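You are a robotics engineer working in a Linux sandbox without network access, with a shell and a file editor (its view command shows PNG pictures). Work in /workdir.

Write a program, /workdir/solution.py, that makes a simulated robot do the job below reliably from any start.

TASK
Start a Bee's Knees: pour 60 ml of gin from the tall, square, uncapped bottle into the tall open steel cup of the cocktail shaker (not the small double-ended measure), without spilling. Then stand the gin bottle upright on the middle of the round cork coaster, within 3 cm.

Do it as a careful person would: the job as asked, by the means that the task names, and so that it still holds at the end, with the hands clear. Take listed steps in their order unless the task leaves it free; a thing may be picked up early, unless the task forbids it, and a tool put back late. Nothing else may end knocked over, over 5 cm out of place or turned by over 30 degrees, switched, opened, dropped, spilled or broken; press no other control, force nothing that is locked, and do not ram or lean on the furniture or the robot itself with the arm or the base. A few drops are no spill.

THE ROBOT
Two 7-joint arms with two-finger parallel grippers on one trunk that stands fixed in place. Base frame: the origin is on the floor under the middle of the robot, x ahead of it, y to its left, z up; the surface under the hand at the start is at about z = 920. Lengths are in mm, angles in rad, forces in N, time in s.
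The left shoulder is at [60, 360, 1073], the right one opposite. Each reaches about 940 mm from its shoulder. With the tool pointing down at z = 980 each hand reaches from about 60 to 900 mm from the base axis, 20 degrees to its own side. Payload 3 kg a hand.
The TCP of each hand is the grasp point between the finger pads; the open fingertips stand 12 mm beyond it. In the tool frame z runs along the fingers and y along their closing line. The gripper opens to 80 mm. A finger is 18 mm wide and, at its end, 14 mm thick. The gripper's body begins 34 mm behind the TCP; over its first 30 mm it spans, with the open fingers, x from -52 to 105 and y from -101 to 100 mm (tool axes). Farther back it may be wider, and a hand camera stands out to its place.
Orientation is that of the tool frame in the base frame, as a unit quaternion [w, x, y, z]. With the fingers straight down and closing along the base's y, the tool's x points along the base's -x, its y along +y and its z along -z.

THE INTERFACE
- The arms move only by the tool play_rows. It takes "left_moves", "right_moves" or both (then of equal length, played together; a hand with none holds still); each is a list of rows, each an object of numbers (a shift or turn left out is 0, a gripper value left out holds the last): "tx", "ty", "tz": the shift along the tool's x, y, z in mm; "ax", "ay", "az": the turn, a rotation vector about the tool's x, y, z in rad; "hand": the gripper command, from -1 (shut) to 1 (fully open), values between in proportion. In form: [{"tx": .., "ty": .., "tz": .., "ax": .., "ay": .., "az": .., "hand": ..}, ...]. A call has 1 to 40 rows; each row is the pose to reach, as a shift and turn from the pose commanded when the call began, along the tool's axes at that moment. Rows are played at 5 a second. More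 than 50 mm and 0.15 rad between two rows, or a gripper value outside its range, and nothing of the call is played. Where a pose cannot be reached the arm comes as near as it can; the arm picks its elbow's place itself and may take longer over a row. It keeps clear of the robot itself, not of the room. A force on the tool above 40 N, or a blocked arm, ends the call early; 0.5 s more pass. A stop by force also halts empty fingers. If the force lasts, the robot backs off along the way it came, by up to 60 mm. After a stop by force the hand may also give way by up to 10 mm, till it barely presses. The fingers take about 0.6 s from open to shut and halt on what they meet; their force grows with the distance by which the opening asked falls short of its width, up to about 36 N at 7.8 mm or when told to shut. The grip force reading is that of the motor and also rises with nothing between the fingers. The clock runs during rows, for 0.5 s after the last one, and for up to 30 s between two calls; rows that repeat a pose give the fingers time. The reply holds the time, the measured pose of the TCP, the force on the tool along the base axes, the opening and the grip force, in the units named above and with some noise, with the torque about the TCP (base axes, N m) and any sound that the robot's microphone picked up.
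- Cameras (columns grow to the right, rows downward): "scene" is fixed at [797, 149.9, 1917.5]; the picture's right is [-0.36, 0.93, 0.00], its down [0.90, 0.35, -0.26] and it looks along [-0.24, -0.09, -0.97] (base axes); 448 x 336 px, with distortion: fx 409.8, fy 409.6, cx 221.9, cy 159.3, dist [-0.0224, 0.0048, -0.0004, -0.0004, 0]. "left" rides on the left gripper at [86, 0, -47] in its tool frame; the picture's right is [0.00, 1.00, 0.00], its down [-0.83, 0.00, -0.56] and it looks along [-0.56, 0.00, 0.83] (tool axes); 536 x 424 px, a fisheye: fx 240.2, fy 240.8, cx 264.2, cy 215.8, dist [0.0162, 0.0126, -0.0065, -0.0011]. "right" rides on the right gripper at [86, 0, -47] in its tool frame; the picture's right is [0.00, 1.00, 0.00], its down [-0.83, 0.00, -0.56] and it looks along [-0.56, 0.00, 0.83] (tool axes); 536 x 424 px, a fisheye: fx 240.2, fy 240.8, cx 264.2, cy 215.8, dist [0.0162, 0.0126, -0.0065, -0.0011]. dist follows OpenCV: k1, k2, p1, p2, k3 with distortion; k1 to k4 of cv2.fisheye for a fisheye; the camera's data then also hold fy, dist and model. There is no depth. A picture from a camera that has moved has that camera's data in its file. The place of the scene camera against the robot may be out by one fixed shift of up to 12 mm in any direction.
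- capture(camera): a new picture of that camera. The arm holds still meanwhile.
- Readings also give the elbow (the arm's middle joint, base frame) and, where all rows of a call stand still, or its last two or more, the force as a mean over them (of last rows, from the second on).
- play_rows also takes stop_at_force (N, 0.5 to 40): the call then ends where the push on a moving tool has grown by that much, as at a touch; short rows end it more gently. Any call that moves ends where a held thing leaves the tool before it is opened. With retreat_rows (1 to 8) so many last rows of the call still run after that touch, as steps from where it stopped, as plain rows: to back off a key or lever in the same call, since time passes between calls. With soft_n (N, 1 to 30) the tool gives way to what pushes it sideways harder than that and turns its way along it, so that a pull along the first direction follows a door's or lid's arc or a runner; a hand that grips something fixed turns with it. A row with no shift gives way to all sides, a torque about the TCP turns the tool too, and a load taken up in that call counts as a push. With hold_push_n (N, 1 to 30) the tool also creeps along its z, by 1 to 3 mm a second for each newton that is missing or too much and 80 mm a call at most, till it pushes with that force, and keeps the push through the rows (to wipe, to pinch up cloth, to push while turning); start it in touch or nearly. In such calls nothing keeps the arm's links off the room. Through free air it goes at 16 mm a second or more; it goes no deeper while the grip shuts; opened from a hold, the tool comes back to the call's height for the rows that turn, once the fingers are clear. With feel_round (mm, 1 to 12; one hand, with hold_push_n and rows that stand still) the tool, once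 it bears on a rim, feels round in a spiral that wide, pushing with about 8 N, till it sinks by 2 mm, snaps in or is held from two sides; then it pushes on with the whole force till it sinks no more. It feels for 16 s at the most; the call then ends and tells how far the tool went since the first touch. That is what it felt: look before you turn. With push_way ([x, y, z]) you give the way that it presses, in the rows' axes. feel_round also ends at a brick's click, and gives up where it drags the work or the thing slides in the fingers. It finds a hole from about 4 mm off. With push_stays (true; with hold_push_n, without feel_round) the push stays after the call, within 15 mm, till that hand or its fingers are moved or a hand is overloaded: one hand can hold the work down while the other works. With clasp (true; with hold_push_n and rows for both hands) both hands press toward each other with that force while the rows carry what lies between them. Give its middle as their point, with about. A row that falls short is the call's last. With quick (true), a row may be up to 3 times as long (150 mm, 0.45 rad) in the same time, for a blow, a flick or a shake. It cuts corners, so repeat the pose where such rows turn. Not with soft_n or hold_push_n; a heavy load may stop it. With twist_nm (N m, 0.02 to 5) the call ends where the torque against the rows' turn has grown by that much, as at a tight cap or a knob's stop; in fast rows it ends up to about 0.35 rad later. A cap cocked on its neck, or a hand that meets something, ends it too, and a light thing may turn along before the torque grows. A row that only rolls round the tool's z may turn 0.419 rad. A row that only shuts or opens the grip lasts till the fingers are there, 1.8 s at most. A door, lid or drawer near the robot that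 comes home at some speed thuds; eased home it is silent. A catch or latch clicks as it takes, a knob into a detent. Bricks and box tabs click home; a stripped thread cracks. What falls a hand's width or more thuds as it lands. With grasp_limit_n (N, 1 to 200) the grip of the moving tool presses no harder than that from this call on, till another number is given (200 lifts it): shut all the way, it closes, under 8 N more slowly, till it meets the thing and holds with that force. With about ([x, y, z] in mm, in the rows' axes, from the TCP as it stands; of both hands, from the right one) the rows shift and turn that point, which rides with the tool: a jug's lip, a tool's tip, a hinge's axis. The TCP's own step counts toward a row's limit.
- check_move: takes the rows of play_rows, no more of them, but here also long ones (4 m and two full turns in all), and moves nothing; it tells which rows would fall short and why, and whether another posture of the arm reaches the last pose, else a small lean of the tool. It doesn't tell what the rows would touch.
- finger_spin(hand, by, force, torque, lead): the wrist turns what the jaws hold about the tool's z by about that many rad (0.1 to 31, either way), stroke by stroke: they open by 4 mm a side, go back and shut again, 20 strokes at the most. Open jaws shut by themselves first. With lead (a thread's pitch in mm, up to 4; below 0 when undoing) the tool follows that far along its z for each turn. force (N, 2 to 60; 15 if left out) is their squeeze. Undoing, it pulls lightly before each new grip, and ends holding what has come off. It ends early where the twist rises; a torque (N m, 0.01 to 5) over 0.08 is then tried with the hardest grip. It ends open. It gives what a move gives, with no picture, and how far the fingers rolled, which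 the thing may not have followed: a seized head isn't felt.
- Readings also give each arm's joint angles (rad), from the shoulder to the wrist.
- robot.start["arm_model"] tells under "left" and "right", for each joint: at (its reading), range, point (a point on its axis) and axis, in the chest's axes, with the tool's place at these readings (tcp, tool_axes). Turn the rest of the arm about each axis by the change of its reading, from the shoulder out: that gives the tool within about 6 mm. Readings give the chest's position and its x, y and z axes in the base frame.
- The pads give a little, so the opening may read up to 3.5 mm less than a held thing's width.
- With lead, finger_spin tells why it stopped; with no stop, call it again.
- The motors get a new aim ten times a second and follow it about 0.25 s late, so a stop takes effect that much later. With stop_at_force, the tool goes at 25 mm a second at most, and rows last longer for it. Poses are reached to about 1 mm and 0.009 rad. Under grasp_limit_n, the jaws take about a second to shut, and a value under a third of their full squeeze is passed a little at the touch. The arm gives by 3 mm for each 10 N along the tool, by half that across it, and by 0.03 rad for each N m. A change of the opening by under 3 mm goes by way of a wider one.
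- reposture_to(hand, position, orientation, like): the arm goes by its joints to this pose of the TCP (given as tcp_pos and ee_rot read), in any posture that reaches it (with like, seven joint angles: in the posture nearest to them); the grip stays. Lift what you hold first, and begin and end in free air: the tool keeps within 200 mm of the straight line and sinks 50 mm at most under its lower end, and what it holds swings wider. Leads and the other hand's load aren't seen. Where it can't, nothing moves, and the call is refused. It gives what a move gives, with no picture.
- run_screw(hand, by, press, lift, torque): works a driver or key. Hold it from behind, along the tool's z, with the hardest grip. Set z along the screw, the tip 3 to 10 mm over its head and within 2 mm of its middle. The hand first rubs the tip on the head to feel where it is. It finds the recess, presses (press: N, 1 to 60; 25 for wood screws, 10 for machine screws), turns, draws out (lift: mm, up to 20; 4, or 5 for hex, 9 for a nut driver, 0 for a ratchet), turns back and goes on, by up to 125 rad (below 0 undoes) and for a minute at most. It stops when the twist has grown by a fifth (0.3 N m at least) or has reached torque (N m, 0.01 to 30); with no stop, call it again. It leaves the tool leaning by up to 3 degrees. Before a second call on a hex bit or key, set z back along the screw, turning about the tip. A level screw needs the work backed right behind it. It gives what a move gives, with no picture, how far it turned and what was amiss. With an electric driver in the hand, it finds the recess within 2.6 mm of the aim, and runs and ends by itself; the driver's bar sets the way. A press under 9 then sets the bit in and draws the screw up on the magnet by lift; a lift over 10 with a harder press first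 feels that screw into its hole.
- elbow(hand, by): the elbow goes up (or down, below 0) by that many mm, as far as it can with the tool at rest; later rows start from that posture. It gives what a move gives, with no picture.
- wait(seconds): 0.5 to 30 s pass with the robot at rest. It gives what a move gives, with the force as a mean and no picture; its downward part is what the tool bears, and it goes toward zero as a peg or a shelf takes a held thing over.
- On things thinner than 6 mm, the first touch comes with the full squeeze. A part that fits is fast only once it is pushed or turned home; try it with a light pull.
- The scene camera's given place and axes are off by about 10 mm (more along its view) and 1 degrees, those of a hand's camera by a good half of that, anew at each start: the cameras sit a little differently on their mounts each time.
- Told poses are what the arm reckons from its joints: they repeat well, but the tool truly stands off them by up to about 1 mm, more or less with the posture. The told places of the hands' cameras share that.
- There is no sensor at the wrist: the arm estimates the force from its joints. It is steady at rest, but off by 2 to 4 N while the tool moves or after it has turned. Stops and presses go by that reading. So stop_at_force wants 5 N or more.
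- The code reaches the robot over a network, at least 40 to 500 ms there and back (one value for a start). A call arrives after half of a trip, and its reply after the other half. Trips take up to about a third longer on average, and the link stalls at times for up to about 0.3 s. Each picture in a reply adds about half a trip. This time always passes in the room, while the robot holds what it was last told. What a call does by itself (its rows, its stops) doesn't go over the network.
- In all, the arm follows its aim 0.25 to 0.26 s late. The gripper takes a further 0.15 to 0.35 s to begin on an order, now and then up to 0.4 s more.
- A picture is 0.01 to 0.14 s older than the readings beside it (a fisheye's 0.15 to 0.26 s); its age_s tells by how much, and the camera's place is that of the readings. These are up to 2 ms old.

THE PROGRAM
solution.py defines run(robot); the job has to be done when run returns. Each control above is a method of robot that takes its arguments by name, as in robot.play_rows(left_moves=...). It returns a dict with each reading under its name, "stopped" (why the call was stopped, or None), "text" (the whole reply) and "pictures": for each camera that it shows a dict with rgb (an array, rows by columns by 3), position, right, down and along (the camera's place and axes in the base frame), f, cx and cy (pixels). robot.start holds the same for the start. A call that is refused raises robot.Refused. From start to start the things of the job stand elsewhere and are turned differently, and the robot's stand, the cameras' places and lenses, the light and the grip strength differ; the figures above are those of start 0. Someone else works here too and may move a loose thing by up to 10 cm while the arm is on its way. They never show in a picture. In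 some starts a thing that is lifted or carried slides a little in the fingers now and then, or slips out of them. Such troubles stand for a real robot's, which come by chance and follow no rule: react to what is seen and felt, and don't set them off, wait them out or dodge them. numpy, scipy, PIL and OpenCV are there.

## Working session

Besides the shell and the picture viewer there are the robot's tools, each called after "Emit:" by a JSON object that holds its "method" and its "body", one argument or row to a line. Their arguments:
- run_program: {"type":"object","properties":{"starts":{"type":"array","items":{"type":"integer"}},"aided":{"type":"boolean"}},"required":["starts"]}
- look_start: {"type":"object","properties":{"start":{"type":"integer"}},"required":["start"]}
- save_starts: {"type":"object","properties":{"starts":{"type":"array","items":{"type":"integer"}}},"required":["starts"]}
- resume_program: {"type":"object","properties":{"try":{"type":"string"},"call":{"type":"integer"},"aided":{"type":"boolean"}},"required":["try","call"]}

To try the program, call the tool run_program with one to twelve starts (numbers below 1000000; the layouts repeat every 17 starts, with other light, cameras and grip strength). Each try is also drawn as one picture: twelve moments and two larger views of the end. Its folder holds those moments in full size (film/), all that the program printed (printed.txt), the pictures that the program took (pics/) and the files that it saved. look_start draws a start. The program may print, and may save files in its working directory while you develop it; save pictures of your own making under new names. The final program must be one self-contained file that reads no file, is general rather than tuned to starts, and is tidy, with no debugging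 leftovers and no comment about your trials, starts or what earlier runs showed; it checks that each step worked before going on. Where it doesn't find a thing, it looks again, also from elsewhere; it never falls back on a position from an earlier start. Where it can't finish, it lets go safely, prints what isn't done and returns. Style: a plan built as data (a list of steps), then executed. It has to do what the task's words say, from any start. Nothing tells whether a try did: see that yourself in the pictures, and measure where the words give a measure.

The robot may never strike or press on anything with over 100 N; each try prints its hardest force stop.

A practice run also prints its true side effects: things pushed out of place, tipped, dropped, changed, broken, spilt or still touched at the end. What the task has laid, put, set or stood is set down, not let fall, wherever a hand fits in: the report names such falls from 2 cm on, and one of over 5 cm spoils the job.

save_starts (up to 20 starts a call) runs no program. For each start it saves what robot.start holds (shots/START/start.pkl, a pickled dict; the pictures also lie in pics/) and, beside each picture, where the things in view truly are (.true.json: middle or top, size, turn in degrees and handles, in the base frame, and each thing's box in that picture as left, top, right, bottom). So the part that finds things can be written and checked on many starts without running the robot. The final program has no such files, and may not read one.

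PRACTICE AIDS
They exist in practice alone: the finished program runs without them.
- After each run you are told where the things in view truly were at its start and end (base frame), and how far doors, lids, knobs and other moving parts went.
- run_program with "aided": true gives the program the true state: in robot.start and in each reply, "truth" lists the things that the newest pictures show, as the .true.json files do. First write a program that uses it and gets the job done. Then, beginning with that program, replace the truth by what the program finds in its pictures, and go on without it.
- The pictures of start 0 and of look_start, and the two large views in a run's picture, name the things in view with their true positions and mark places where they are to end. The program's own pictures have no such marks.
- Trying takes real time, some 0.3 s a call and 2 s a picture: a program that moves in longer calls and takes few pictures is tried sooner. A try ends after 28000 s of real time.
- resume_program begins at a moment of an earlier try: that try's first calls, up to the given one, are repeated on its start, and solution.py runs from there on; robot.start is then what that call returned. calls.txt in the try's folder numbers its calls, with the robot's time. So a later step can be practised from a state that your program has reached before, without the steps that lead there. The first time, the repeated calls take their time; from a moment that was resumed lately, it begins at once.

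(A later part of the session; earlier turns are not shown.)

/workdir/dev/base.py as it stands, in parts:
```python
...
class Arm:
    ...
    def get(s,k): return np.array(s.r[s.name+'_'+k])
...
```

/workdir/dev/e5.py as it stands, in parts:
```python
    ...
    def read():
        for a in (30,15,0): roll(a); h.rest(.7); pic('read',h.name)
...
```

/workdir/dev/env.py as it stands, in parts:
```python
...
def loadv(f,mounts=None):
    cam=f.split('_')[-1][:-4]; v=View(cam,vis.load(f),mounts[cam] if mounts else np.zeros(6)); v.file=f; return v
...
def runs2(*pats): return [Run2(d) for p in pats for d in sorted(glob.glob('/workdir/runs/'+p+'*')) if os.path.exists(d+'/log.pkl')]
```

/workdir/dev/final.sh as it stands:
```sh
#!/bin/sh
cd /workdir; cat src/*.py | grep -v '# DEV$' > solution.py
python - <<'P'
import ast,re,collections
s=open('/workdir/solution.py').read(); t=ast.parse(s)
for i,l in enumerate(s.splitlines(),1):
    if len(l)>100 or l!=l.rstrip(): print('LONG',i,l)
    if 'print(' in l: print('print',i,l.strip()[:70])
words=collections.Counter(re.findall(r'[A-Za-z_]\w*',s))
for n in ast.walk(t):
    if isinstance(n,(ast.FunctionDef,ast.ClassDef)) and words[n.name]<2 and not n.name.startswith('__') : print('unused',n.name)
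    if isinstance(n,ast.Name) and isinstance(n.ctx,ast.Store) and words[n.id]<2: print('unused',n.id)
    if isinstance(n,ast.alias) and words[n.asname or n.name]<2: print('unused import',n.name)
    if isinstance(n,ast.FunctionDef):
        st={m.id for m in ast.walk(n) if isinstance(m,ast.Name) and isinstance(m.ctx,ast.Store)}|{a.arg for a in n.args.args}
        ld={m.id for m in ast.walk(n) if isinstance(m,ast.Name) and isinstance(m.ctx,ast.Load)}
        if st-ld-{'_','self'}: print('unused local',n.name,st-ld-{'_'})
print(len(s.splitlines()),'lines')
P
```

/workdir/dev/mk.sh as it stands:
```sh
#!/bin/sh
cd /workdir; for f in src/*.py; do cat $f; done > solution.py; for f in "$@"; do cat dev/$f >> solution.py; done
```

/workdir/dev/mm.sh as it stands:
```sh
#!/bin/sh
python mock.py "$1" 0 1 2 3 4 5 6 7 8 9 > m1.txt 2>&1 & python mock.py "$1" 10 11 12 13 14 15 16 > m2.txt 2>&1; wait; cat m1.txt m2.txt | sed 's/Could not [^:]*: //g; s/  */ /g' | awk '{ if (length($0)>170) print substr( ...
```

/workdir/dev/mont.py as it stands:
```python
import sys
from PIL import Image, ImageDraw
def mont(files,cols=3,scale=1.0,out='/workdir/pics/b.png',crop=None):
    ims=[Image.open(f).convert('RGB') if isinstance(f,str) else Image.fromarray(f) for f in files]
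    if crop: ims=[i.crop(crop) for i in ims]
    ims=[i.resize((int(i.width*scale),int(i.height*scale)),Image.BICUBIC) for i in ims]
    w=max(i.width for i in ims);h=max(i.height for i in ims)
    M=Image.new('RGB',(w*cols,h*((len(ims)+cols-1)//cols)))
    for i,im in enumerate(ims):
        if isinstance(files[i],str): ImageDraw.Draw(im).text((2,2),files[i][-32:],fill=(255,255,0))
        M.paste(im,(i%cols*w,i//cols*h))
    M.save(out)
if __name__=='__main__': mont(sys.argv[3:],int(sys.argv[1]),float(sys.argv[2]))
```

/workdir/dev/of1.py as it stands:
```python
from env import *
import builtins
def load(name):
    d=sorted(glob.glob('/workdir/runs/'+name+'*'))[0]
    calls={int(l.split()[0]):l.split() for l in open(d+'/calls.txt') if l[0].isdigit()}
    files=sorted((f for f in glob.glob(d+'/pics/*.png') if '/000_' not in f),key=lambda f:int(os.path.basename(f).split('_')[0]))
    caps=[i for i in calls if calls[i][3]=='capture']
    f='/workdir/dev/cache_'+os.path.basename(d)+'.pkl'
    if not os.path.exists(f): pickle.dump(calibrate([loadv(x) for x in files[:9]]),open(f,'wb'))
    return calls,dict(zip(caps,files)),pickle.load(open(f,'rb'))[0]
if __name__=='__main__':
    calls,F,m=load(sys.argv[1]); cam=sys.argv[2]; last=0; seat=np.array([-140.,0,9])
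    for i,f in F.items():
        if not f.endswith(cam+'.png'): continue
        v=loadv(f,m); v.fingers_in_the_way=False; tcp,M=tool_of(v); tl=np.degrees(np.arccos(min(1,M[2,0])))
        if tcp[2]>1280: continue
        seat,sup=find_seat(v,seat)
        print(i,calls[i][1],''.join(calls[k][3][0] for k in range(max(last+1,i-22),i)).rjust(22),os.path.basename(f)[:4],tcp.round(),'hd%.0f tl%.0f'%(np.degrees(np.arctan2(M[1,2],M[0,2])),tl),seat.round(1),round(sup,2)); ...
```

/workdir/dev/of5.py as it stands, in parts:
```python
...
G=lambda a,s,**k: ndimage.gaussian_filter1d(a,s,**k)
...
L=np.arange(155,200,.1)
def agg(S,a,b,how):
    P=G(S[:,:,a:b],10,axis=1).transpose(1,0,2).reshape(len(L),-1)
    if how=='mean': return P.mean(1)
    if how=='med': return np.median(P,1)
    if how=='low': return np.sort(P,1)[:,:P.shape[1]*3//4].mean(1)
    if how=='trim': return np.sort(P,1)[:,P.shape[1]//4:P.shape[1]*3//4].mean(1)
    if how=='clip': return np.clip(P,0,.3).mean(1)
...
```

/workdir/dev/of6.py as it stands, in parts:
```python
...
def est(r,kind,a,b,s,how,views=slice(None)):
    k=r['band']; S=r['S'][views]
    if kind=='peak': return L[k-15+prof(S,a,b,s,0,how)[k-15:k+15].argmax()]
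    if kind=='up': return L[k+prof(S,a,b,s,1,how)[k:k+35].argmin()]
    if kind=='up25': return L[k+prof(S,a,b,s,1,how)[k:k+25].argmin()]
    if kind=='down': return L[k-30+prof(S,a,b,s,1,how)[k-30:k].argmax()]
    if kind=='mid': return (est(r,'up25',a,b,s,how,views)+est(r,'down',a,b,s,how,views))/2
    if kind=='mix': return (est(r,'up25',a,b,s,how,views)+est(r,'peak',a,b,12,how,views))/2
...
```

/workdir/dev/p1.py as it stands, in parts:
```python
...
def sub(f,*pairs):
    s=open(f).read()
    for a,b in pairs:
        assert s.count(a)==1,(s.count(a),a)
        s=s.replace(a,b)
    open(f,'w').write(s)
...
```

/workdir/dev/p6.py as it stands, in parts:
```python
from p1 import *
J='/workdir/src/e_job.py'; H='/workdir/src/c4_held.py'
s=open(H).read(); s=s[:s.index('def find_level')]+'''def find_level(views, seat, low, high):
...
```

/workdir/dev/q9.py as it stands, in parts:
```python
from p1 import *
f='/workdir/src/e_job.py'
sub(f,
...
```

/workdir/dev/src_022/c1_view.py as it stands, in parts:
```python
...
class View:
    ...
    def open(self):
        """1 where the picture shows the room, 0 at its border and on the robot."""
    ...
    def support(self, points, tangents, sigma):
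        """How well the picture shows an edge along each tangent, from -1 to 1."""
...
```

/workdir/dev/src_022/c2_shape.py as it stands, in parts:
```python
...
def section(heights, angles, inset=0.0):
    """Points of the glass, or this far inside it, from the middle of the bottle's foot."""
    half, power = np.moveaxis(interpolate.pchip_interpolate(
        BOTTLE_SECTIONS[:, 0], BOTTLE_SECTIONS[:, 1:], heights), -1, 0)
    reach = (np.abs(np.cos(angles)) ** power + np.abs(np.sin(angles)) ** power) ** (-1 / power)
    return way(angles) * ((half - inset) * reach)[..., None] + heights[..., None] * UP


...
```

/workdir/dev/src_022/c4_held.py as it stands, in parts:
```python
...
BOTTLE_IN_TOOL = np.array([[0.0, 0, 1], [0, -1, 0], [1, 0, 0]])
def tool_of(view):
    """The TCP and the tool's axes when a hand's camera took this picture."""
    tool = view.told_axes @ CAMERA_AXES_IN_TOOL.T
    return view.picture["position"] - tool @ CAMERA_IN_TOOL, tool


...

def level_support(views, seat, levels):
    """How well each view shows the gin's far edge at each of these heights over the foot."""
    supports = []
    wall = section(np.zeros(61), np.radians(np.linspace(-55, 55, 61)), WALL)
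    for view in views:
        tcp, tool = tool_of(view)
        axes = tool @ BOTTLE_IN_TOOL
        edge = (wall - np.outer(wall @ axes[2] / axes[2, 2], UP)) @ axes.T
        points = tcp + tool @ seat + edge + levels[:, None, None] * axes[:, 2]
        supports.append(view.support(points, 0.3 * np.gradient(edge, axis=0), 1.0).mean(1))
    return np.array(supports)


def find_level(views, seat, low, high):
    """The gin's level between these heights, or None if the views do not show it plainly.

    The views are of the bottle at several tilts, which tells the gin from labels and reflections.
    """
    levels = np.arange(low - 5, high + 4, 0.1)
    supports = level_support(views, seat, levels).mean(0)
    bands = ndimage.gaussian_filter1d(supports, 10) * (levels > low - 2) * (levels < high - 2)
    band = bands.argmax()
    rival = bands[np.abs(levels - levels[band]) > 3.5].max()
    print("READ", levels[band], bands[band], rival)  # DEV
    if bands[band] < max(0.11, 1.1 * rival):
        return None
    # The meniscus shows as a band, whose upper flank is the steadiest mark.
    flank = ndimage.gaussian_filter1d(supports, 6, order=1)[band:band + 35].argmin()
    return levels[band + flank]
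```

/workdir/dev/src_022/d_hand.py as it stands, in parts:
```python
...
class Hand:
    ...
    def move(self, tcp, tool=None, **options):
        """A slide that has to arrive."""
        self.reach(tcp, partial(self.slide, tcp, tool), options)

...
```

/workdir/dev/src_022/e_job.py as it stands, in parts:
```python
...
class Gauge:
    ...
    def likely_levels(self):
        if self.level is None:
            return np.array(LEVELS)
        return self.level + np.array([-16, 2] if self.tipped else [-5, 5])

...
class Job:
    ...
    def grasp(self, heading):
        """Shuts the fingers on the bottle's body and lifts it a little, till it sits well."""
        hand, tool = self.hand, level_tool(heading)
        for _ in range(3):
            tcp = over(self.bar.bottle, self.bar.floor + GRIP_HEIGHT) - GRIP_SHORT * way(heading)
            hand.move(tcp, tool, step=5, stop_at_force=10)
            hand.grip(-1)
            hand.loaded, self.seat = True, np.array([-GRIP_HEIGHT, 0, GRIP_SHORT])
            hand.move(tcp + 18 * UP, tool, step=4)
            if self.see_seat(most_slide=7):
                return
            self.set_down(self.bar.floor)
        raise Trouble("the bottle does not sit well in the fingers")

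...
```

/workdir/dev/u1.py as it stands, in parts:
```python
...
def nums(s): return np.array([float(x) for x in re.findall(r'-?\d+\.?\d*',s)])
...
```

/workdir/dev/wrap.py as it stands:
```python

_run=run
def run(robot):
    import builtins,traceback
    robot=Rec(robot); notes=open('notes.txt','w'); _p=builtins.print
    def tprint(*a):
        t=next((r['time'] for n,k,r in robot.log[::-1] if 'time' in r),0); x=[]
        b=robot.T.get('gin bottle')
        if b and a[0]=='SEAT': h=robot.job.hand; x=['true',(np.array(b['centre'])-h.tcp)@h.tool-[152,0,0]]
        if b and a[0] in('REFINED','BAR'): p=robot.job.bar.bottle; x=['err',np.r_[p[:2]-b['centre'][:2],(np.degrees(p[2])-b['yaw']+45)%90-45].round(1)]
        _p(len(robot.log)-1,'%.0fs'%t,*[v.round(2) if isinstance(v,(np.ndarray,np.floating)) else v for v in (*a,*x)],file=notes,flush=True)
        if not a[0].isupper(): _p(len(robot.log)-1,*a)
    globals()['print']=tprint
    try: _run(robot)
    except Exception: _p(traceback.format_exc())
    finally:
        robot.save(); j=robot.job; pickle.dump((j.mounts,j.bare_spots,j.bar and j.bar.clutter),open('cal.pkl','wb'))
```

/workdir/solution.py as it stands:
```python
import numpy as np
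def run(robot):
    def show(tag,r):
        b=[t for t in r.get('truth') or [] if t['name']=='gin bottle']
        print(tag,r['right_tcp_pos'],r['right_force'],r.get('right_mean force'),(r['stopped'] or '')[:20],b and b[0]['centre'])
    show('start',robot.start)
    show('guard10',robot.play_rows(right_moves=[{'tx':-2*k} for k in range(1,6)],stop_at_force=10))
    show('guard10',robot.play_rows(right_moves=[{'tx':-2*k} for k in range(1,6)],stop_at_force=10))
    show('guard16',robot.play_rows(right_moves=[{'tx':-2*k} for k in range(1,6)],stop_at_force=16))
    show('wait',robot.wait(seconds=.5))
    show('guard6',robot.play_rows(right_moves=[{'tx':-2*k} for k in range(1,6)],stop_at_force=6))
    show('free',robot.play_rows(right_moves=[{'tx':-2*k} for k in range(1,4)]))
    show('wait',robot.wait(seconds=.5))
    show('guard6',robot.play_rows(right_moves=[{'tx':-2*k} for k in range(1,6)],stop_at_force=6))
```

```bash
cd /workdir/dev; sh final.sh >/dev/null; cat > of8.py <<'E'
from of6 import *
D=[]
for r in R:
    r['band']=agg(r['S'],0,20,'trim').argmax()
    ev=np.array([est(r,'mix',0,20,6,'trim',slice(k,k+1)) for k in range(3)]); pk=np.array([agg(r['S'][k:k+1],0,20,'trim')[r['band']] for k in range(3)])
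    if r['run'][9:] in sys.argv[1:]: print(r['run'],r['i'],r['tips'],r['seat'],'slide %.1f se %.1f'%(r['slide'],r['se']),ev,pk)
    D.append((r['slide'],ev[0]-ev[2],ev[0]-ev[1],pk.min()))
D=np.array(D)
for a,b in[(-99,-1),(-1,-.4),(-.4,.4),(.4,.8),(.8,1.5),(1.5,3),(3,99)]:
    m=(D[:,0]>a)&(D[:,0]<=b); print(a,b,m.sum(),np.percentile(D[m,1],[0,5,25,50,75,95,100]),np.percentile(D[m,3],[0,5,50,100]))
E
python of8.py 51008 1035; grep -n "SLID\|LEVEL\|TOUCH" ../runs/021_start51008/notes.txt | sed -n '20,60p' | cut -c1-90
```

```text
53:218 435s TOUCH 1.1
55:226 450s TOUCH 2.2
56:227 451s TOUCH 2.2
59:238 465s SLID [-0.3 -0.2  0.1] 2.4
60:238 465s LEVEL 183.9 19.48 [83.45  6.  ] 81.05
63:248 487s TOUCH 1.9
64:249 488s TOUCH 1.8
67:260 502s SLID [-2.7 -0.3  0.2] 1.4
68:262 508s TOUCH 4.5
69:263 509s TOUCH 4.4
70:263 509s SLID felt 3.0
72:268 518s TOUCH 1.2
73:269 520s TOUCH 1.1
76:280 534s SLID [ 0.3 -0.3  0.2] 0.9
77:280 534s LEVEL 179.7 39.43 [83.78  5.  ] 81.27
80:289 554s TOUCH 1.4
81:290 556s TOUCH 1.3
83:298 572s TOUCH 2.1
84:299 574s TOUCH 2.1
87:310 588s SLID [ 0.6 -0.2  0.1] 1.5
88:310 588s LEVEL 179.6 39.9 0 81.27
91:320 609s TOUCH 1.7
92:321 611s TOUCH 1.6
95:332 626s SLID [ 0.  -0.4  0.3] 1.4
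96:332 626s LEVEL 176.5 54.63 [83.82  3.  ] 81.12
99:342 646s TOUCH 1.1
100:343 648s TOUCH 1.0
102:351 663s TOUCH 1.1
103:352 664s TOUCH 1.1
105:360 680s TOUCH 2.6
106:361 682s TOUCH 2.5
109:372 696s SLID [-1.8 -0.2  1.6] 1.8
110:374 701s TOUCH 4.1
111:375 703s TOUCH 4.1
112:375 703s SLID felt 2.3
114:380 712s TOUCH 1.2
115:381 714s TOUCH 1.1
118:392 728s SLID [-0.4 -0.3  1. ] 1.1
119:392 728s LEVEL 177.8 48.45 0 81.12
122:402 748s TOUCH 1.0
123:403 750s TOUCH 1.0Traceback (most recent call last):
  File "/workdir/dev/of8.py", line 5, in <module>
    ev=np.array([est(r,'mix',0,20,6,'trim',slice(k,k+1)) for k in range(3)]); pk=np.array([agg(r['S'][k:k+1],0,20,'trim')[r['band']] for k in range(3)])
                 ~~~^^^^^^^^^^^^^^^^^^^^^^^^^^^^^^^^^^^^
  File "/workdir/dev/of6.py", line 13, in est
    if kind=='mix': return (est(r,'up25',a,b,s,how,views)+est(r,'peak',a,b,12,how,views))/2
                                                          ~~~^^^^^^^^^^^^^^^^^^^^^^^^^^^
  File "/workdir/dev/of6.py", line 8, in est
    if kind=='peak': return L[k-15+prof(S,a,b,s,0,how)[k-15:k+15].argmax()]
                                   ~~~~~~~~~~~~~~~~~~~~~~~~~~~~~~~~~~~~~^^
ValueError: attempt to get argmax of an empty sequence
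```

```bash
cd /workdir/dev; sed -i "s/r\['band'\]=agg(r\['S'\],0,20,'trim').argmax()/r['band']=30+agg(r['S'],0,20,'trim')[30:-30].argmax()/" of8.py; python of8.py 51008 1035
```

```text
020_start1035 144 0 [-142.2    0.1   11.7] slide 0.0 se 0.2 [185.65 185.5  185.35] [0.37 0.36 0.38]
020_start1035 166 1 [-143.5   -0.1   11.8] slide -0.2 se 0.0 [179.95 180.05 179.8 ] [0.38 0.38 0.41]
020_start1035 189 1 [-154.9    0.2   12.4] slide 0.0 se 0.6 [177.7 177.3 177.5] [0.36 0.37 0.4 ]
020_start1035 219 1 [-139.5   -0.2   11.5] slide 0.1 se 0.5 [177.   177.15 176.95] [0.37 0.39 0.41]
020_start1035 241 1 [-145.4   -0.1   12. ] slide 0.2 se 0.3 [173.25 173.5  173.05] [0.36 0.39 0.42]
020_start1035 290 1 [-139.2    0.2   13.2] slide 0.1 se 0.3 [172.75 172.8  172.7 ] [0.36 0.39 0.41]
021_start51008 148 0 [-149.3    0.8   15.8] slide 0.1 se 1.1 [187.3  186.85 187.15] [0.34 0.29 0.24]
021_start51008 178 1 [-138.4    0.8    6.5] slide 6.3 se 1.6 [180.4  180.55 180.65] [0.05 0.29 0.27]
021_start51008 198 0 [-145.3    0.5    7. ] slide 0.1 se 0.9 [186.45 185.95 186.  ] [0.36 0.28 0.26]
021_start51008 229 1 [-138.7    0.7    7.9] slide 0.3 se 2.1 [183.   182.95 182.6 ] [0.35 0.31 0.27]
021_start51008 251 1 [-145.1    0.7    8.3] slide 3.0 se 1.2 [175.9  176.1  175.95] [0.11 0.34 0.27]
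021_start51008 271 0 [-146.8    0.6    8.3] slide 1.6 se 2.7 [178.7  178.75 178.45] [0.33 0.33 0.29]
021_start51008 301 1 [-131.8    0.5    9.5] slide 6.7 se 8.6 [178.85 178.6  178.6 ] [0.34 0.29 0.31]
021_start51008 323 1 [-140.9    0.6    9.3] slide 0.2 se 1.5 [175.7 175.7 175.2] [0.33 0.31 0.29]
021_start51008 363 1 [-138.1    0.7   13.8] slide 1.8 se 1.5 [175.4  175.05 175.55] [0.35 0.29 0.3 ]
021_start51008 383 0 [-141.8    0.8   16.7] slide 0.4 se 1.0 [177.2  176.7  176.95] [0.33 0.28 0.31]
021_start51008 405 1 [-142.6    2.8   16.8] slide 4.2 se 2.8 [176.8  176.95 177.35] [0.15 0.18 0.19]
021_start51008 427 1 [-143.1    3.1   17.2] slide 5.3 se 4.3 [175.1  176.1  176.55] [0.13 0.21 0.17]
021_start51008 449 1 [-150.3    1.    15.2] slide 3.8 se -1.2 [171.75 172.   172.2 ] [0.13 0.25 0.23]
021_start51008 479 0 [-138.5    1.     6.6] slide -0.6 se 1.3 [174.1  174.05 173.85] [0.34 0.31 0.29]
-99 -1 4 [-0.35 -0.33 -0.27 -0.22 -0.17 -0.12 -0.1 ] [0.25 0.26 0.31 0.33]
-1 -0.4 19 [-0.4  -0.22  0.03  0.25  0.5   0.77  1.  ] [-0.02  0.2   0.3   0.34]
-0.4 0.4 202 [-1.3  -0.49  0.1   0.3   0.5   0.85  1.5 ] [0.12 0.2  0.28 0.41]
0.4 0.8 32 [-1.35 -1.19 -0.06  0.15  0.55  0.96  1.15] [0.12 0.13 0.27 0.38]
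0.8 1.5 6 [0.   0.06 0.29 0.4  0.4  0.81 0.95] [0.24 0.24 0.29 0.4 ]
1.5 3 15 [-0.15 -0.08  0.15  0.4   0.55  1.    1.25] [0.   0.08 0.29 0.37]
3 99 36 [-1.75 -1.45 -0.3   0.12  0.51  1.59  1.7 ] [-0.02 -0.02  0.06  0.29]
```

```bash
cd /workdir/dev; cat > of9.py <<'E'
from of6 import *
import collections
print('no rest',collections.Counter((r['run'],int(r['run'].split('start')[1])%17) for r in R if not r['rest']))
for (a,b),how in itertools.product([(2,18),(0,20)],['mean','med','low','trim']):
    o=[]
    for r in good:
        p=agg(r['S'][:1],a,b,how); near=abs(L-L[r['band']])<=3.5
        o.append((p[near].max(),p[~near].max(),L[p.argmax()]-L[r['band']]))
    o=np.array(o); q=o[:,1]/o[:,0]
    print(a,b,how.ljust(5),'peak',np.percentile(o[:,0],[0,1,5,50]),'rival/peak',np.percentile(q,[50,90,95,99,100]),'>.9:',(q>.9).sum(),'>.7:',(q>.7).sum())
print(np.mean([G(r['S'][0],10,axis=0)[r['band']] for r in good],0))
for kind,s in [('peak',10),('peak',14),('up25',6),('up25',9),('mix',6),('mix',9)]:
  for how in('mean','trim'):
    d=np.array([est(r,kind,0,20,s,how,slice(0,1))-est(r,'mix',0,20,6,'mean',slice(1,3)) for r in good]); run=np.array([r['run'] for r in good])
    for x in set(run): d[run==x]-=np.median(d[run==x])
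    print(kind,s,how,d.std().round(2),np.percentile(d,[0,1,5,95,99,100]))
E
python of9.py
```

```text
no rest Counter({('017_start112', 10): 5, ('020_start1030', 10): 5, ('020_start1027', 7): 3})
2 18 mean  peak [0.08 0.1  0.17 0.29] rival/peak [0.39 0.74 0.96 1.82 2.52] >.9: 14 >.7: 32
2 18 med   peak [0.06 0.1  0.17 0.31] rival/peak [0.37 0.64 0.82 1.5  3.19] >.9: 12 >.7: 17
2 18 low   peak [0.02 0.03 0.11 0.25] rival/peak [0.23 0.48 0.69 3.48 9.8 ] >.9: 12 >.7: 13
2 18 trim  peak [0.09 0.1  0.19 0.3 ] rival/peak [0.36 0.69 0.84 1.51 2.28] >.9: 11 >.7: 24
0 20 mean  peak [0.11 0.12 0.2  0.31] rival/peak [0.38 0.66 0.78 1.26 1.59] >.9: 11 >.7: 19
0 20 med   peak [0.11 0.12 0.21 0.32] rival/peak [0.32 0.53 0.79 1.15 1.3 ] >.9: 12 >.7: 16
0 20 low   peak [0.05 0.06 0.14 0.27] rival/peak [0.2  0.4  0.58 1.71 2.71] >.9: 10 >.7: 13
0 20 trim  peak [0.12 0.12 0.21 0.32] rival/peak [0.32 0.54 0.79 1.08 1.47] >.9: 9 >.7: 16
[0.34 0.34 0.34 0.31 0.29 0.22 0.25 0.26 0.3  0.3  0.31 0.29 0.27 0.25 0.24 0.29 0.31 0.29 0.31 0.32]
peak 10 mean 0.23 [-1.2  -0.74 -0.31  0.36  0.61  0.82]
peak 10 trim 0.29 [-1.55 -1.   -0.4   0.46  0.87  1.1 ]
peak 14 mean 0.26 [-1.25 -0.92 -0.32  0.41  0.72  0.97]
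peak 14 trim 0.31 [-1.25 -0.98 -0.42  0.58  0.82  1.47]
up25 6 mean 0.2 [-0.7  -0.56 -0.3   0.4   0.62  0.7 ]
up25 6 trim 0.23 [-0.75 -0.52 -0.32  0.45  0.77  0.9 ]
up25 9 mean 0.2 [-0.6  -0.56 -0.3   0.37  0.55  0.6 ]
up25 9 trim 0.24 [-0.77 -0.52 -0.33  0.5   0.71  0.95]
mix 6 mean 0.21 [-1.   -0.67 -0.31  0.41  0.55  0.6 ]
mix 6 trim 0.22 [-0.75 -0.58 -0.25  0.45  0.67  0.77]
mix 9 mean 0.21 [-1.05 -0.61 -0.31  0.4   0.53  0.62]
mix 9 trim 0.23 [-0.8  -0.64 -0.3   0.4   0.7   0.9 ]
```

```bash
cd /workdir/dev; python of1.py 022_start300003 right | awk '$1>200' | cut -c1-110; python of1.py 022_start300003 left | cut -c1-110; echo; for c in left right; do python of1.py 022_start300011 $c | cut -c1-110 | tail -32; done
```

```text
202 339.0                   rwrw 233_ [ 599. -221. 1104.] hd-56 tl15 [-143.4    0.     6.9] 0.24
205 342.2                     rw 236_ [ 600. -220. 1104.] hd-56 tl30 [-142.9    0.1    7.1] 0.23
266 457.0 crrwcrrwcccrrrrrwcccpw 302_ [ 565. -161. 1175.] hd-58 tl1 [-142.9    1.2    6.3] 0.04
269 464.1                     pw 305_ [ 565. -162. 1059.] hd-57 tl1 [-143.6   -1.     5.6] 0.1
275 474.8                  ppppw 312_ [ 600. -217. 1077.] hd-55 tl1 [-137.1    0.1    9.5] 0.23
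279 480.6                    pww 316_ [ 600. -217. 1138.] hd-55 tl1 [-201.3    0.3   10.3] 0.14
341 600.2 rrwcrrwcrrwcccrrwcccpw 381_ [ 564. -164. 1175.] hd-58 tl1 [-182.3    0.     6.5] 0.07
344 607.4                     pw 384_ [ 563. -163. 1060.] hd-58 tl1 [-143.9   -1.     5.6] 0.1
350 617.5                  ppppw 390_ [ 597. -219. 1077.] hd-58 tl1 [-131.3   -0.8    9.7] 0.24
354 623.1                    pww 394_ [ 598. -219. 1138.] hd-58 tl1 [-181.6    0.    10. ] 0.22
411 732.3 rwcrrwcrrwcccrrrwcccpw 454_ [ 564. -164. 1175.] hd-58 tl1 [-180.8    1.    10.4] 0.06
414 739.3                     pw 457_ [ 564. -164. 1060.] hd-58 tl1 [-137.8   -0.6    5.6] 0.11
420 749.8                  ppppw 463_ [ 598. -220. 1077.] hd-59 tl1 [-139.4    0.     8.6] 0.21
424 754.9                    pww 467_ [ 598. -220. 1138.] hd-59 tl1 [-138.3   -0.2    8.9] 0.25
431 767.3                 prrrwc 475_ [ 351.  310. 1260.] hd48 tl1 [-155.2    0.1   10.2] 0.29
434 769.7                     cw 478_ [ 350.  310. 1260.] hd48 tl1 [-155.2    0.1   10.2] 0.29
438 779.3                    pwc 482_ [ 353.  313. 1099.] hd48 tl1 [-155.2    0.1   10.2] 0.27

49 102.6 rwcrrwcrrwcccrrrwcccpw 061_ [ 410.  -28. 1175.] hd-28 tl1 [-183.   -1.    1.] 0.1
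52 109.2                     pw 065_ [ 411.  -29. 1060.] hd-27 tl1 [-173.8   -0.8    1.8] 0.08
58 118.8                  ppppw 072_ [ 467.  -59. 1077.] hd-28 tl1 [-139.3    0.8    9.5] 0.23
62 123.4                    pww 077_ [ 467.  -59. 1138.] hd-28 tl1 [-139.1    0.8    9.6] 0.24
67 132.1                   prrw 083_ [ 642.   93. 1260.] hd40 tl1 [-139.4    0.6    9.4] 0.28
71 134.3                    ccw 087_ [ 642.   93. 1260.] hd40 tl1 [-139.3    0.6    9.5] 0.28
74 143.2                     pw 091_ [ 642.   93. 1104.] hd40 tl1 [-139.2    0.7    9.5] 0.27
79 151.1                   pppw 097_ [ 642.   93. 1060.] hd40 tl1 [-139.3    0.7    9.5] 0.28
84 156.3                   rwrw 102_ [ 642.   92. 1105.] hd40 tl15 [-139.2    0.6    9.6] 0.25
87 159.2                     rw 106_ [ 642.   93. 1106.] hd40 tl30 [-139.3    0.6    9.6] 0.21
90 162.7                     rw 109_ [ 642.   93. 1105.] hd40 tl1 [-139.2    0.6    9.6] 0.28
96 174.8                  rwprw 116_ [ 642.   93. 1105.] hd40 tl1 [-145.2    0.4   10.3] 0.23
101 182.4                   pppw 122_ [ 642.   92. 1065.] hd40 tl1 [-145.1    0.4   10.5] 0.25
106 187.9                   rwrw 128_ [ 642.   93. 1105.] hd40 tl15 [-145.1    0.3   10.5] 0.23
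109 190.7                     rw 131_ [ 642.   93. 1105.] hd40 tl30 [-145.     0.3   10.6] 0.22
112 194.2                     rw 134_ [ 642.   93. 1105.] hd40 tl1 [-145.3    0.3   10.3] 0.24
118 205.9                  rwprw 141_ [ 642.   93. 1106.] hd40 tl1 [-153.3    0.4   11.1] 0.18
123 213.6                   pppw 147_ [ 642.   93. 1073.] hd40 tl1 [-153.9    0.4   10. ] 0.18
128 218.8                   rwrw 152_ [ 642.   93. 1106.] hd40 tl15 [-153.6    0.5   10.3] 0.19
131 221.6                     rw 155_ [ 642.   93. 1105.] hd40 tl30 [-152.4    0.4   12.1] 0.23
134 225.1                     rw 159_ [ 643.   92. 1105.] hd40 tl1 [-153.4    0.4   11. ] 0.19
140 236.7                  rwprw 166_ [ 642.   93. 1105.] hd40 tl1 [-153.3    0.3   11.2] 0.19
145 244.2                   pppw 171_ [ 642.   92. 1073.] hd40 tl1 [-153.     0.5   11.8] 0.18
150 249.5                   rwrw 177_ [ 642.   93. 1105.] hd40 tl15 [-153.     0.3   11.6] 0.2
153 252.3                     rw 180_ [ 642.   93. 1105.] hd40 tl30 [-152.5    0.2   12.2] 0.23
158 258.6                   rpww 185_ [ 641.   93. 1157.] hd40 tl1 [-153.3    0.3   11.3] 0.23
162 289.0                    prw 191_ [ 486.   87. 1260.] hd38 tl1 [-160.     0.5   11.6] 0.23
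285 517.7 rwcrrwcrrwcccrrrwcccpw 324_ [ 533.  118. 1240.] hd-156 tl25 [-160.4    0.5   11.2] 0.05
288 522.0                     pw 327_ [ 559.  111. 1191.] hd-156 tl25 [-160.5    0.6   11.1] 0.03
217 395.9 rwcrrwcrrwcccrrrwcccpw 251_ [ 521.   26. 1175.] hd128 tl1 [-175.5   -0.1   11. ] 0.07
220 402.6                     pw 254_ [ 534.   32. 1060.] hd128 tl1 [-159.9    1.3   15.6] 0.08
226 412.2                  ppppw 261_ [ 495.   83. 1077.] hd128 tl1 [-138.5   -0.1    9.5] 0.27
345 622.3 rwcrrwcrrwcccrrrwcccpw 386_ [ 528.   19. 1175.] hd123 tl1 [-197.4   -0.2   11.6] 0.1
348 629.0                     pw 389_ [ 537.   23. 1060.] hd123 tl1 [-164.4    0.3   16.5] 0.07
354 638.3                  ppppw 395_ [ 504.   77. 1078.] hd123 tl1 [-138.8    0.1    9.2] 0.27
358 643.3                    pww 399_ [ 502.   76. 1138.] hd123 tl1 [-197.8   -1.     7.4] 0.15
415 742.3 rwcrrwcrrwcccrrrwcccpw 458_ [ 530.   18. 1175.] hd124 tl1 [-197.7    0.3   12.3] 0.11
418 749.0                     pw 461_ [ 541.   22. 1060.] hd124 tl1 [-167.8    0.3   12.2] 0.07
424 758.9                  ppppw 467_ [ 505.   76. 1077.] hd124 tl1 [-138.3    0.4    9.5] 0.27
428 763.4                    pww 471_ [ 503.   76. 1138.] hd124 tl1 [-138.2    0.4    9.6] 0.25
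433 771.2                   prwc 476_ [ 772. -125. 1260.] hd56 tl1 [-137.9    0.5    9.6] 0.28
436 773.1                     cw 479_ [ 772. -125. 1260.] hd56 tl1 [-138.     0.5    9.6] 0.28
440 785.4                    pwc 483_ [ 921. -111. 1082.] hd56 tl1 [-143.6    0.2   10.5] 0.29
```

```bash
cd /workdir/dev; cat > of10.py <<'E'
from env import *
from u1 import nums
X=[];
for r in runs2('017','019','020','021','023'):
    z0=None; out=[]; lastg=0
    shut=[i for i,(n,kw,R) in enumerate(r.log) if n=='play_rows' and any(v[0].get('hand')==-1 for k,v in kw.items() if k.endswith('moves'))]
    for l in r.lines:
        if l[2]=='SEAT':
            n=nums(l[3]); seat=n[:3]; g=max([i for i in shut if i<int(l[0])])
            if g!=lastg: s0=seat; lastg=g
        if l[2]=='SLID' and 'felt' not in l[3]: se=nums(l[3])[-1]
        if l[2]=='LEVEL': out.append((nums(l[3])[0],se,-seat[0]-140+se,seat[2]-s0[2]))
    if not out: continue
    if out[0][1]!=0 and out[0][0]>183: X.append(out[0])
    o=np.array(out)
    if np.abs(o[:,3]).max()>1.2 and r.name[:3]>'019':
        print(r.name[9:]); 
        for nm,v in(('slid',o[:,2]),('dz  ',o[:,3]),('ml  ',(o[0,0]-o[:,0])*4.75),('cor ',(o[0,0]-o[:,0]+.5*(o[:,3]-o[0,3]))*4.75)): print('  ',nm,*['%5.1f'%x for x in v])
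X=np.array(X)
for cols in([1],[1,2],[1,3],[1,2,3]):
    A=np.c_[np.ones(len(X)),X[:,cols]]; c=np.linalg.lstsq(A,X[:,0],rcond=None)[0]; print(cols,c,(X[:,0]-A@c).std().round(2))
E
python of10.py
```

```text
1035
   slid   2.6   3.6  15.4   0.0   6.1  -0.1
   dz     0.8   0.9   1.5   0.2   0.7   0.2
   ml     0.0  28.0  39.0  42.3  58.0  60.3
   cor    0.0  28.3  40.6  40.9  57.7  58.9
1023
   slid   5.7  11.4   8.6   0.4  13.6  13.8
   dz     1.2   1.4   1.4   0.0   3.2   3.1
   ml     0.0  28.0  50.3  57.0  57.0  60.3
   cor    0.0  28.5  50.8  54.1  61.8  64.8
51008
   slid  10.6   6.6   1.1   9.6   0.7   2.5   2.9   5.6   7.4   0.1
   dz     0.8   0.9   0.5   0.6   0.7   0.5   3.2   4.8   4.7  -0.1
   ml     0.0   3.3  19.5  39.4  39.9  54.6  48.4  54.2  57.5  63.2
   cor    0.0   3.6  18.8  39.0  39.7  53.9  54.1  63.7  66.7  61.0
[1] [186.77   0.1 ] 0.63
[1, 2] [186.52   0.13   0.07] 0.56
[1, 3] [186.61   0.1    0.5 ] 0.6
[1, 2, 3] [186.51   0.13   0.06   0.1 ] 0.56
```

```bash
cd /workdir/dev; cat > q10.py <<'E'
from p1 import *
f='/workdir/src/c4_held.py'
s=open(f).read()
s=s[:s.index('def level_support')]+'''def level_support(views, seat, levels):
    """How well the gin's edge shows at each level, for each view and each stretch of the wall."""
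    supports = []
    wall = section(np.zeros(100), np.radians(np.linspace(-99, 99, 100)), WALL)
    for view in views:
        tcp, tool = tool_of(view)
        axes = tool @ BOTTLE_IN_TOOL
        edge = (wall - np.outer(wall @ axes[2] / axes[2, 2], UP)) @ axes.T
        points = tcp + tool @ seat + edge + levels[:, None, None] * axes[:, 2]
        supports.append(view.support(points, 0.3 * np.gradient(edge, axis=0), 1.0))
    return np.hstack(supports).reshape(len(levels), -1, 5).mean(2)


def find_level(views, seat, low, high):
    """The gin's level between these heights, or None if the views do not show it plainly.

    The views are of the bottle at several tilts. The gin's edge shows in all of them and all
    round the wall, as labels, reflections and things behind the glass do not.
    """
    levels = np.arange(low - 4, high + 4, 0.1)
    supports = level_support(views, seat, levels)

    def profile(sigma, order=0):
        ranked = np.sort(ndimage.gaussian_filter1d(supports, sigma, axis=0, order=order))
        quarter = ranked.shape[1] // 4
        return ranked[:, quarter:-quarter].mean(1)

    bands = profile(11) * (levels > low) * (levels < high)
    band = bands.argmax()
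    rival = bands[np.abs(levels - levels[band]) > 3.5].max()
    print("READ", levels[band], bands[band], rival)  # DEV
    if bands[band] < max(0.12, 1.2 * rival):
        return None
    # The meniscus shows as a band, whose middle and upper flank are the steadiest marks.
    flank = band + profile(6, order=1)[band:band + 25].argmin()
    return (levels[band] + levels[flank]) / 2


'''
open(f,'w').write(s)
sub('/workdir/src/e_job.py',("[-16, 2] if self.tipped else [-5, 5]","[-17, 2] if self.tipped else [-6, 4]"),
('''way(heading)
            hand.move(tcp, tool, step=5, stop_at_force=10)''','''way(heading)
            hand.move(tcp, tool, step=4, stop_at_force=20)     # the pads may rub on the glass'''))
E
python q10.py; cat > of11.py <<'E'
from of1 import *
import env
R=[r for f in sorted(glob.glob('reads_*.pkl')) for r in pickle.load(open(f,'rb')) if abs(r['slide'])<1]
log=[]; env.print=lambda *a: log.append(a[1:])
for run,g in itertools.groupby(R,lambda r:r['run']):
    m=pickle.load(open('cache_'+run+'.pkl','rb'))[0]; out=[]
    for r in g:
        vs=[loadv(f,m) for f in r['files']]
        for v in vs: v.fingers_in_the_way=False
        l=find_level(vs,r['seat'],*np.array(LEVELS)-r['se']); out.append(np.nan if l is None else l+r['se'])
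    if np.isnan(out).any() or np.diff(out).max(initial=0)>.5 or '300008' in run: print(run,np.array(out).round(1))
o=np.array(log); print(len(o),o[:,1].min(),(o[:,2]/o[:,1]).max())
E
python of11.py
```

```text
020_start1027 [184.9 185.6 182.3 179.9]
021_start51008 [187.1 186.1 182.9 175.6 177.  174. ]
022_start300008 [186.4 180.  176.3 176.5 174.7 174.8 174.8 174.9 174.8 174.6 174.6 174.7 173.3 171.2]
023_start300008 [185.9 180.1 176.3 174.6 174.1]
257 0.1969801855016926 0.6370080754563509
```

```bash
cd /workdir/dev; sh mm.sh "seed=6,slide=.02" | awk '{printf "%s:%s/%s ", $1,$3,$5} END {print ""}'; sh mk.sh shim.py wrap.py
```

```text
0:59/2 1:57/2 2:59/0 3:58/2 4:59/0 5:61/0 6:60/0 7:61/0 8:58/2 9:59/0 10:57/2 11:58/2 12:59/0 13:59/2 14:59/0 15:59/2 16:60/0 
```

Emit:
{"method": "run_program", "body": {
  "starts": [412345,412346,412347,412348,412349,412350,412351,412352,412353,412354,412355,412356]
}}

```text
start 412345: the program ran to its end; ended at 424 s after 234 calls; force stops 0; side effects: none; picture: runs/025_start412345/film.png
truly, at the start (base frame, mm): gin bottle middle [518.0, -24.0, 1072.0], turned -104.0 degrees; cocktail shaker middle [976.0, 237.0, 995.0], turned -173.0 degrees; coaster middle [746.0, -190.0, 923.0], turned -63.0 degrees; cocktail glass middle [556.0, -206.0, 979.0], turned -90.0 degrees; coupe glass middle [485.0, -305.0, 979.0], turned -90.0 degrees
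truly, at the end (base frame, mm): gin bottle middle [746.0, -190.0, 1078.0], turned -166.0 degrees; cocktail shaker middle [976.0, 237.0, 995.0], turned -173.0 degrees; coaster middle [746.0, -190.0, 923.0], turned -63.0 degrees
233 Done: 59 ml are poured, and the bottle stands 1 mm from the coaster's middle.

start 412346: the program ran to its end; ended at 328 s after 221 calls; force stops 0; side effects: none; picture: runs/025_start412346/film.png
truly, at the start (base frame, mm): gin bottle middle [519.0, 36.0, 1072.0], turned 173.0 degrees; cocktail shaker middle [777.0, 143.0, 995.0], turned -101.0 degrees; coaster middle [805.0, -136.0, 923.0], turned -10.0 degrees; cocktail glass middle [456.0, -206.0, 979.0], turned -90.0 degrees; coupe glass middle [385.0, -305.0, 979.0], turned -90.0 degrees
truly, at the end (base frame, mm): gin bottle middle [805.0, -139.0, 1078.0], turned 136.0 degrees; cocktail shaker middle [777.0, 143.0, 995.0], turned -101.0 degrees; coaster middle [805.0, -136.0, 923.0], turned -10.0 degrees
truly, parts that move: empty swing-top bottle stopper turns from 0 (shut) to 180 (open) degrees: -0 at the start, -0 to -0 on the way, -0 at the end; empty swing-top bottle bail turns from 0 (shut) to 170 (open) degrees: -0 at the start, -0 to -0 on the way, -0 at the end; empty swing-top bottle lever turns from 0 (shut) to 135 (open) degrees: -0 at the start, -0 to -0 on the way, -0 at the end
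221 Done: 63 ml are poured, and the bottle stands 1 mm from the coaster's middle.

start 412347: the program ran to its end; ended at 438 s after 257 calls; force stops 0; side effects: none; picture: runs/025_start412347/film.png
truly, at the start (base frame, mm): gin bottle middle [477.0, -62.0, 1072.0], turned -117.0 degrees; cocktail shaker middle [760.0, -31.0, 995.0], turned 80.0 degrees; coaster middle [927.0, -101.0, 923.0], turned 166.0 degrees; coupe glass middle [435.0, -305.0, 979.0], turned -90.0 degrees; cocktail glass middle [506.0, -206.0, 979.0], turned -90.0 degrees; lemon middle [561.0, -445.0, 951.0]; jigger middle [565.0, 285.0, 978.0], turned -90.0 degrees; lemon middle [584.0, -494.0, 953.0]; lemon dish middle [570.0, -470.0, 939.0], turned -90.0 degrees; gin bottle cap middle [730.0, -410.0, 929.0], turned -90.0 degrees
truly, at the end (base frame, mm): gin bottle middle [926.0, -101.0, 1078.0], turned -124.0 degrees; cocktail shaker middle [760.0, -31.0, 995.0], turned 80.0 degrees; coaster middle [927.0, -101.0, 923.0], turned 166.0 degrees
257 Done: 59 ml are poured, and the bottle stands 1 mm from the coaster's middle.

start 412348: the program ran to its end; ended at 359 s after 224 calls; force stops 0; side effects: none; picture: runs/025_start412348/film.png
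truly, at the start (base frame, mm): gin bottle middle [498.0, -148.0, 1072.0], turned -101.0 degrees; cocktail shaker middle [469.0, 92.0, 995.0], turned -89.0 degrees; coaster middle [235.0, 146.0, 923.0], turned -121.0 degrees; shaker lid middle [547.0, -260.0, 956.0], turned 90.0 degrees
truly, at the end (base frame, mm): gin bottle middle [234.0, 148.0, 1078.0], turned -50.0 degrees; cocktail shaker middle [469.0, 92.0, 995.0], turned -89.0 degrees; coaster middle [235.0, 146.0, 923.0], turned -121.0 degrees
truly, parts that move: middle bar drawer slides from 0 (shut) to 320 (open) mm: 0 at the start, 0 to 0 on the way, 0 at the end
224 Done: 61 ml are poured, and the bottle stands 1 mm from the coaster's middle.

start 412349: the program ran to its end; ended at 348 s after 206 calls; force stops 0; side effects: none; picture: runs/025_start412349/film.png
truly, at the start (base frame, mm): gin bottle middle [564.0, 8.0, 1072.0], turned -162.0 degrees; cocktail shaker middle [424.0, -99.0, 995.0], turned 96.0 degrees; coaster middle [277.0, 121.0, 923.0], turned 21.0 degrees; shaker lid middle [547.0, -360.0, 956.0], turned 90.0 degrees
truly, at the end (base frame, mm): gin bottle middle [279.0, 121.0, 1078.0], turned 134.0 degrees; cocktail shaker middle [424.0, -99.0, 995.0], turned 96.0 degrees; coaster middle [277.0, 121.0, 923.0], turned 21.0 degrees; empty swing-top bottle stopper middle [545.0, 695.0, 1113.0], turned to -0.0 degrees (shut 0.0, open 180.0)
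truly, parts that move: empty swing-top bottle stopper turns from 0 (shut) to 180 (open) degrees: -0 at the start, -0 to -0 on the way, -0 at the end; empty swing-top bottle bail turns from 0 (shut) to 170 (open) degrees: -0 at the start, -0 to -0 on the way, -0 at the end
205 Done: 60 ml are poured, and the bottle stands 1 mm from the coaster's middle.

start 412350: the program ran to its end; ended at 433 s after 245 calls; force stops 0; side effects: none; picture: runs/025_start412350/film.png
truly, at the start (base frame, mm): gin bottle middle [888.0, -10.0, 1072.0], turned 114.0 degrees; cocktail shaker middle [717.0, -222.0, 995.0], turned 28.0 degrees; coaster middle [488.0, 162.0, 923.0], turned -137.0 degrees
truly, at the end (base frame, mm): gin bottle middle [488.0, 164.0, 1078.0], turned 101.0 degrees; cocktail shaker middle [717.0, -222.0, 995.0], turned 28.0 degrees; coaster middle [488.0, 162.0, 923.0], turned -137.0 degrees
truly, parts that move: middle bar drawer slides from 0 (shut) to 320 (open) mm: 0 at the start, 0 to 0 on the way, 0 at the end
206 Could not see that it stands there: the bottle is no longer where it stood.
244 Done: 59 ml are poured, and the bottle stands 2 mm from the coaster's middle.

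start 412351: the program ran to its end; ended at 528 s after 263 calls; force stops 0; side effects: none; picture: runs/025_start412351/film.png
truly, at the start (base frame, mm): gin bottle middle [719.0, -88.0, 1072.0], turned -8.0 degrees; cocktail shaker middle [847.0, 188.0, 995.0], turned 154.0 degrees; coaster middle [717.0, -219.0, 923.0], turned 112.0 degrees; cocktail glass middle [506.0, -206.0, 979.0], turned -90.0 degrees; coupe glass middle [435.0, -305.0, 979.0], turned -90.0 degrees; jigger middle [565.0, 285.0, 978.0], turned -90.0 degrees
truly, at the end (base frame, mm): gin bottle middle [717.0, -218.0, 1078.0], turned -72.0 degrees; cocktail shaker middle [847.0, 188.0, 995.0], turned 154.0 degrees; coaster middle [717.0, -219.0, 923.0], turned 112.0 degrees
truly, parts that move: empty swing-top bottle stopper turns from 0 (shut) to 180 (open) degrees: -0 at the start, -0 to -0 on the way, -0 at the end
263 Done: 59 ml are poured, and the bottle stands 0 mm from the coaster's middle.

start 412352: the program ran to its end; ended at 461 s after 280 calls; force stops 0; side effects: none; picture: runs/025_start412352/film.png
truly, at the start (base frame, mm): gin bottle middle [808.0, 172.0, 1072.0], turned 30.0 degrees; cocktail shaker middle [654.0, 225.0, 995.0], turned -29.0 degrees; coaster middle [714.0, -38.0, 923.0], turned 74.0 degrees; cocktail glass middle [506.0, -106.0, 979.0], turned -90.0 degrees; coupe glass middle [435.0, -205.0, 979.0], turned -90.0 degrees; jigger middle [565.0, 385.0, 978.0], turned -90.0 degrees
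truly, at the end (base frame, mm): gin bottle middle [713.0, -41.0, 1078.0], turned 83.0 degrees; cocktail shaker middle [654.0, 225.0, 995.0], turned -29.0 degrees; coaster middle [714.0, -38.0, 923.0], turned 74.0 degrees
truly, parts that move: empty swing-top bottle stopper turns from 0 (shut) to 180 (open) degrees: -0 at the start, -0 to -0 on the way, -0 at the end
279 Done: 61 ml are poured, and the bottle stands 0 mm from the coaster's middle.

start 412353: the program ran to its end; ended at 442 s after 283 calls; force stops 0; side effects: none; picture: runs/025_start412353/film.png
truly, at the start (base frame, mm): gin bottle middle [368.0, -12.0, 1072.0], turned -17.0 degrees; cocktail shaker middle [314.0, -133.0, 995.0], turned -142.0 degrees; coaster middle [479.0, 136.0, 923.0], turned -116.0 degrees; cocktail glass middle [744.0, 206.0, 979.0], turned 90.0 degrees; shaker lid middle [547.0, -260.0, 956.0], turned 90.0 degrees; ice cube middle [543.0, -400.0, 986.0], turned 129.0 degrees; ice cube middle [518.0, -416.0, 986.0], turned 55.0 degrees; ice cube middle [542.0, -432.0, 986.0], turned 157.0 degrees; gin bottle cap middle [520.0, 410.0, 929.0], turned 90.0 degrees
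truly, at the end (base frame, mm): gin bottle middle [474.0, 145.0, 1078.0], turned 14.0 degrees; cocktail shaker middle [314.0, -133.0, 995.0], turned -142.0 degrees; coaster middle [479.0, 135.0, 923.0], turned -116.0 degrees
245 Could not see that it stands there: the bottle is no longer where it stood.
283 Done: 61 ml are poured, and the bottle stands 11 mm from the coaster's middle.

start 412354: the program ran to its end; ended at 347 s after 214 calls; force stops 0; side effects: none; picture: runs/025_start412354/film.png
truly, at the start (base frame, mm): gin bottle middle [674.0, -171.0, 1072.0], turned -143.0 degrees; cocktail shaker middle [823.0, 151.0, 995.0], turned -171.0 degrees; coaster middle [932.0, -249.0, 923.0], turned -101.0 degrees; cocktail glass middle [506.0, -206.0, 979.0], turned -90.0 degrees; coupe glass middle [435.0, -305.0, 979.0], turned -90.0 degrees; lemon middle [561.0, -445.0, 951.0]; lemon middle [584.0, -494.0, 953.0]; lemon dish middle [570.0, -470.0, 939.0], turned -90.0 degrees; gin bottle cap middle [730.0, -410.0, 929.0], turned -90.0 degrees
truly, at the end (base frame, mm): gin bottle middle [932.0, -250.0, 1078.0], turned 126.0 degrees; cocktail shaker middle [823.0, 151.0, 995.0], turned -171.0 degrees; coaster middle [932.0, -249.0, 923.0], turned -101.0 degrees
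214 Done: 61 ml are poured, and the bottle stands 1 mm from the coaster's middle.

start 412355: the program ran to its end; ended at 431 s after 229 calls; force stops 0; side effects: none; picture: runs/025_start412355/film.png
truly, at the start (base frame, mm): gin bottle middle [736.0, -45.0, 1072.0], turned 2.0 degrees; cocktail shaker middle [445.0, -168.0, 995.0], turned 89.0 degrees; coaster middle [524.0, 165.0, 923.0], turned -164.0 degrees
truly, at the end (base frame, mm): gin bottle middle [523.0, 164.0, 1078.0], turned 46.0 degrees; cocktail shaker middle [445.0, -168.0, 995.0], turned 89.0 degrees; coaster middle [524.0, 165.0, 923.0], turned -164.0 degrees
truly, parts that move: empty swing-top bottle stopper turns from 0 (shut) to 180 (open) degrees: -0 at the start, -0 to -0 on the way, -0 at the end; empty swing-top bottle bail turns from 0 (shut) to 170 (open) degrees: -0 at the start, -0 to -0 on the way, -0 at the end; honey syrup bottle lever turns from 0 (shut) to 135 (open) degrees: 25 at the start, 25 to 25 on the way, 25 at the end; honey syrup bottle bail turns from 0 (shut) to 170 (open) degrees: 160.2 at the start, 160.2 to 160.2 on the way, 160.2 at the end; middle bar drawer slides from 0 (shut) to 320 (open) mm: 0 at the start, 0 to 0 on the way, 0 at the end
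229 Done: 61 ml are poured, and the bottle stands 0 mm from the coaster's middle.

start 412356: the program ran to its end; ended at 317 s after 205 calls; force stops 0; side effects: none; picture: runs/025_start412356/film.png
truly, at the start (base frame, mm): gin bottle middle [631.0, -184.0, 1072.0], turned 101.0 degrees; cocktail shaker middle [463.0, -323.0, 995.0], turned -4.0 degrees; coaster middle [355.0, 318.0, 923.0], turned -142.0 degrees
truly, at the end (base frame, mm): gin bottle middle [351.0, 317.0, 1078.0], turned -132.0 degrees; cocktail shaker middle [463.0, -323.0, 995.0], turned -4.0 degrees; coaster middle [355.0, 318.0, 923.0], turned -142.0 degrees
truly, parts that move: empty swing-top bottle stopper turns from 0 (shut) to 180 (open) degrees: -0 at the start, -0 to -0 on the way, -0 at the end; empty swing-top bottle bail turns from 0 (shut) to 170 (open) degrees: -0 at the start, -0 to -0 on the way, -0 at the end; middle bar drawer slides from 0 (shut) to 320 (open) mm: 0 at the start, 0 to 0 on the way, 0 at the end
205 Done: 61 ml are poured, and the bottle stands 1 mm from the coaster's middle.
```

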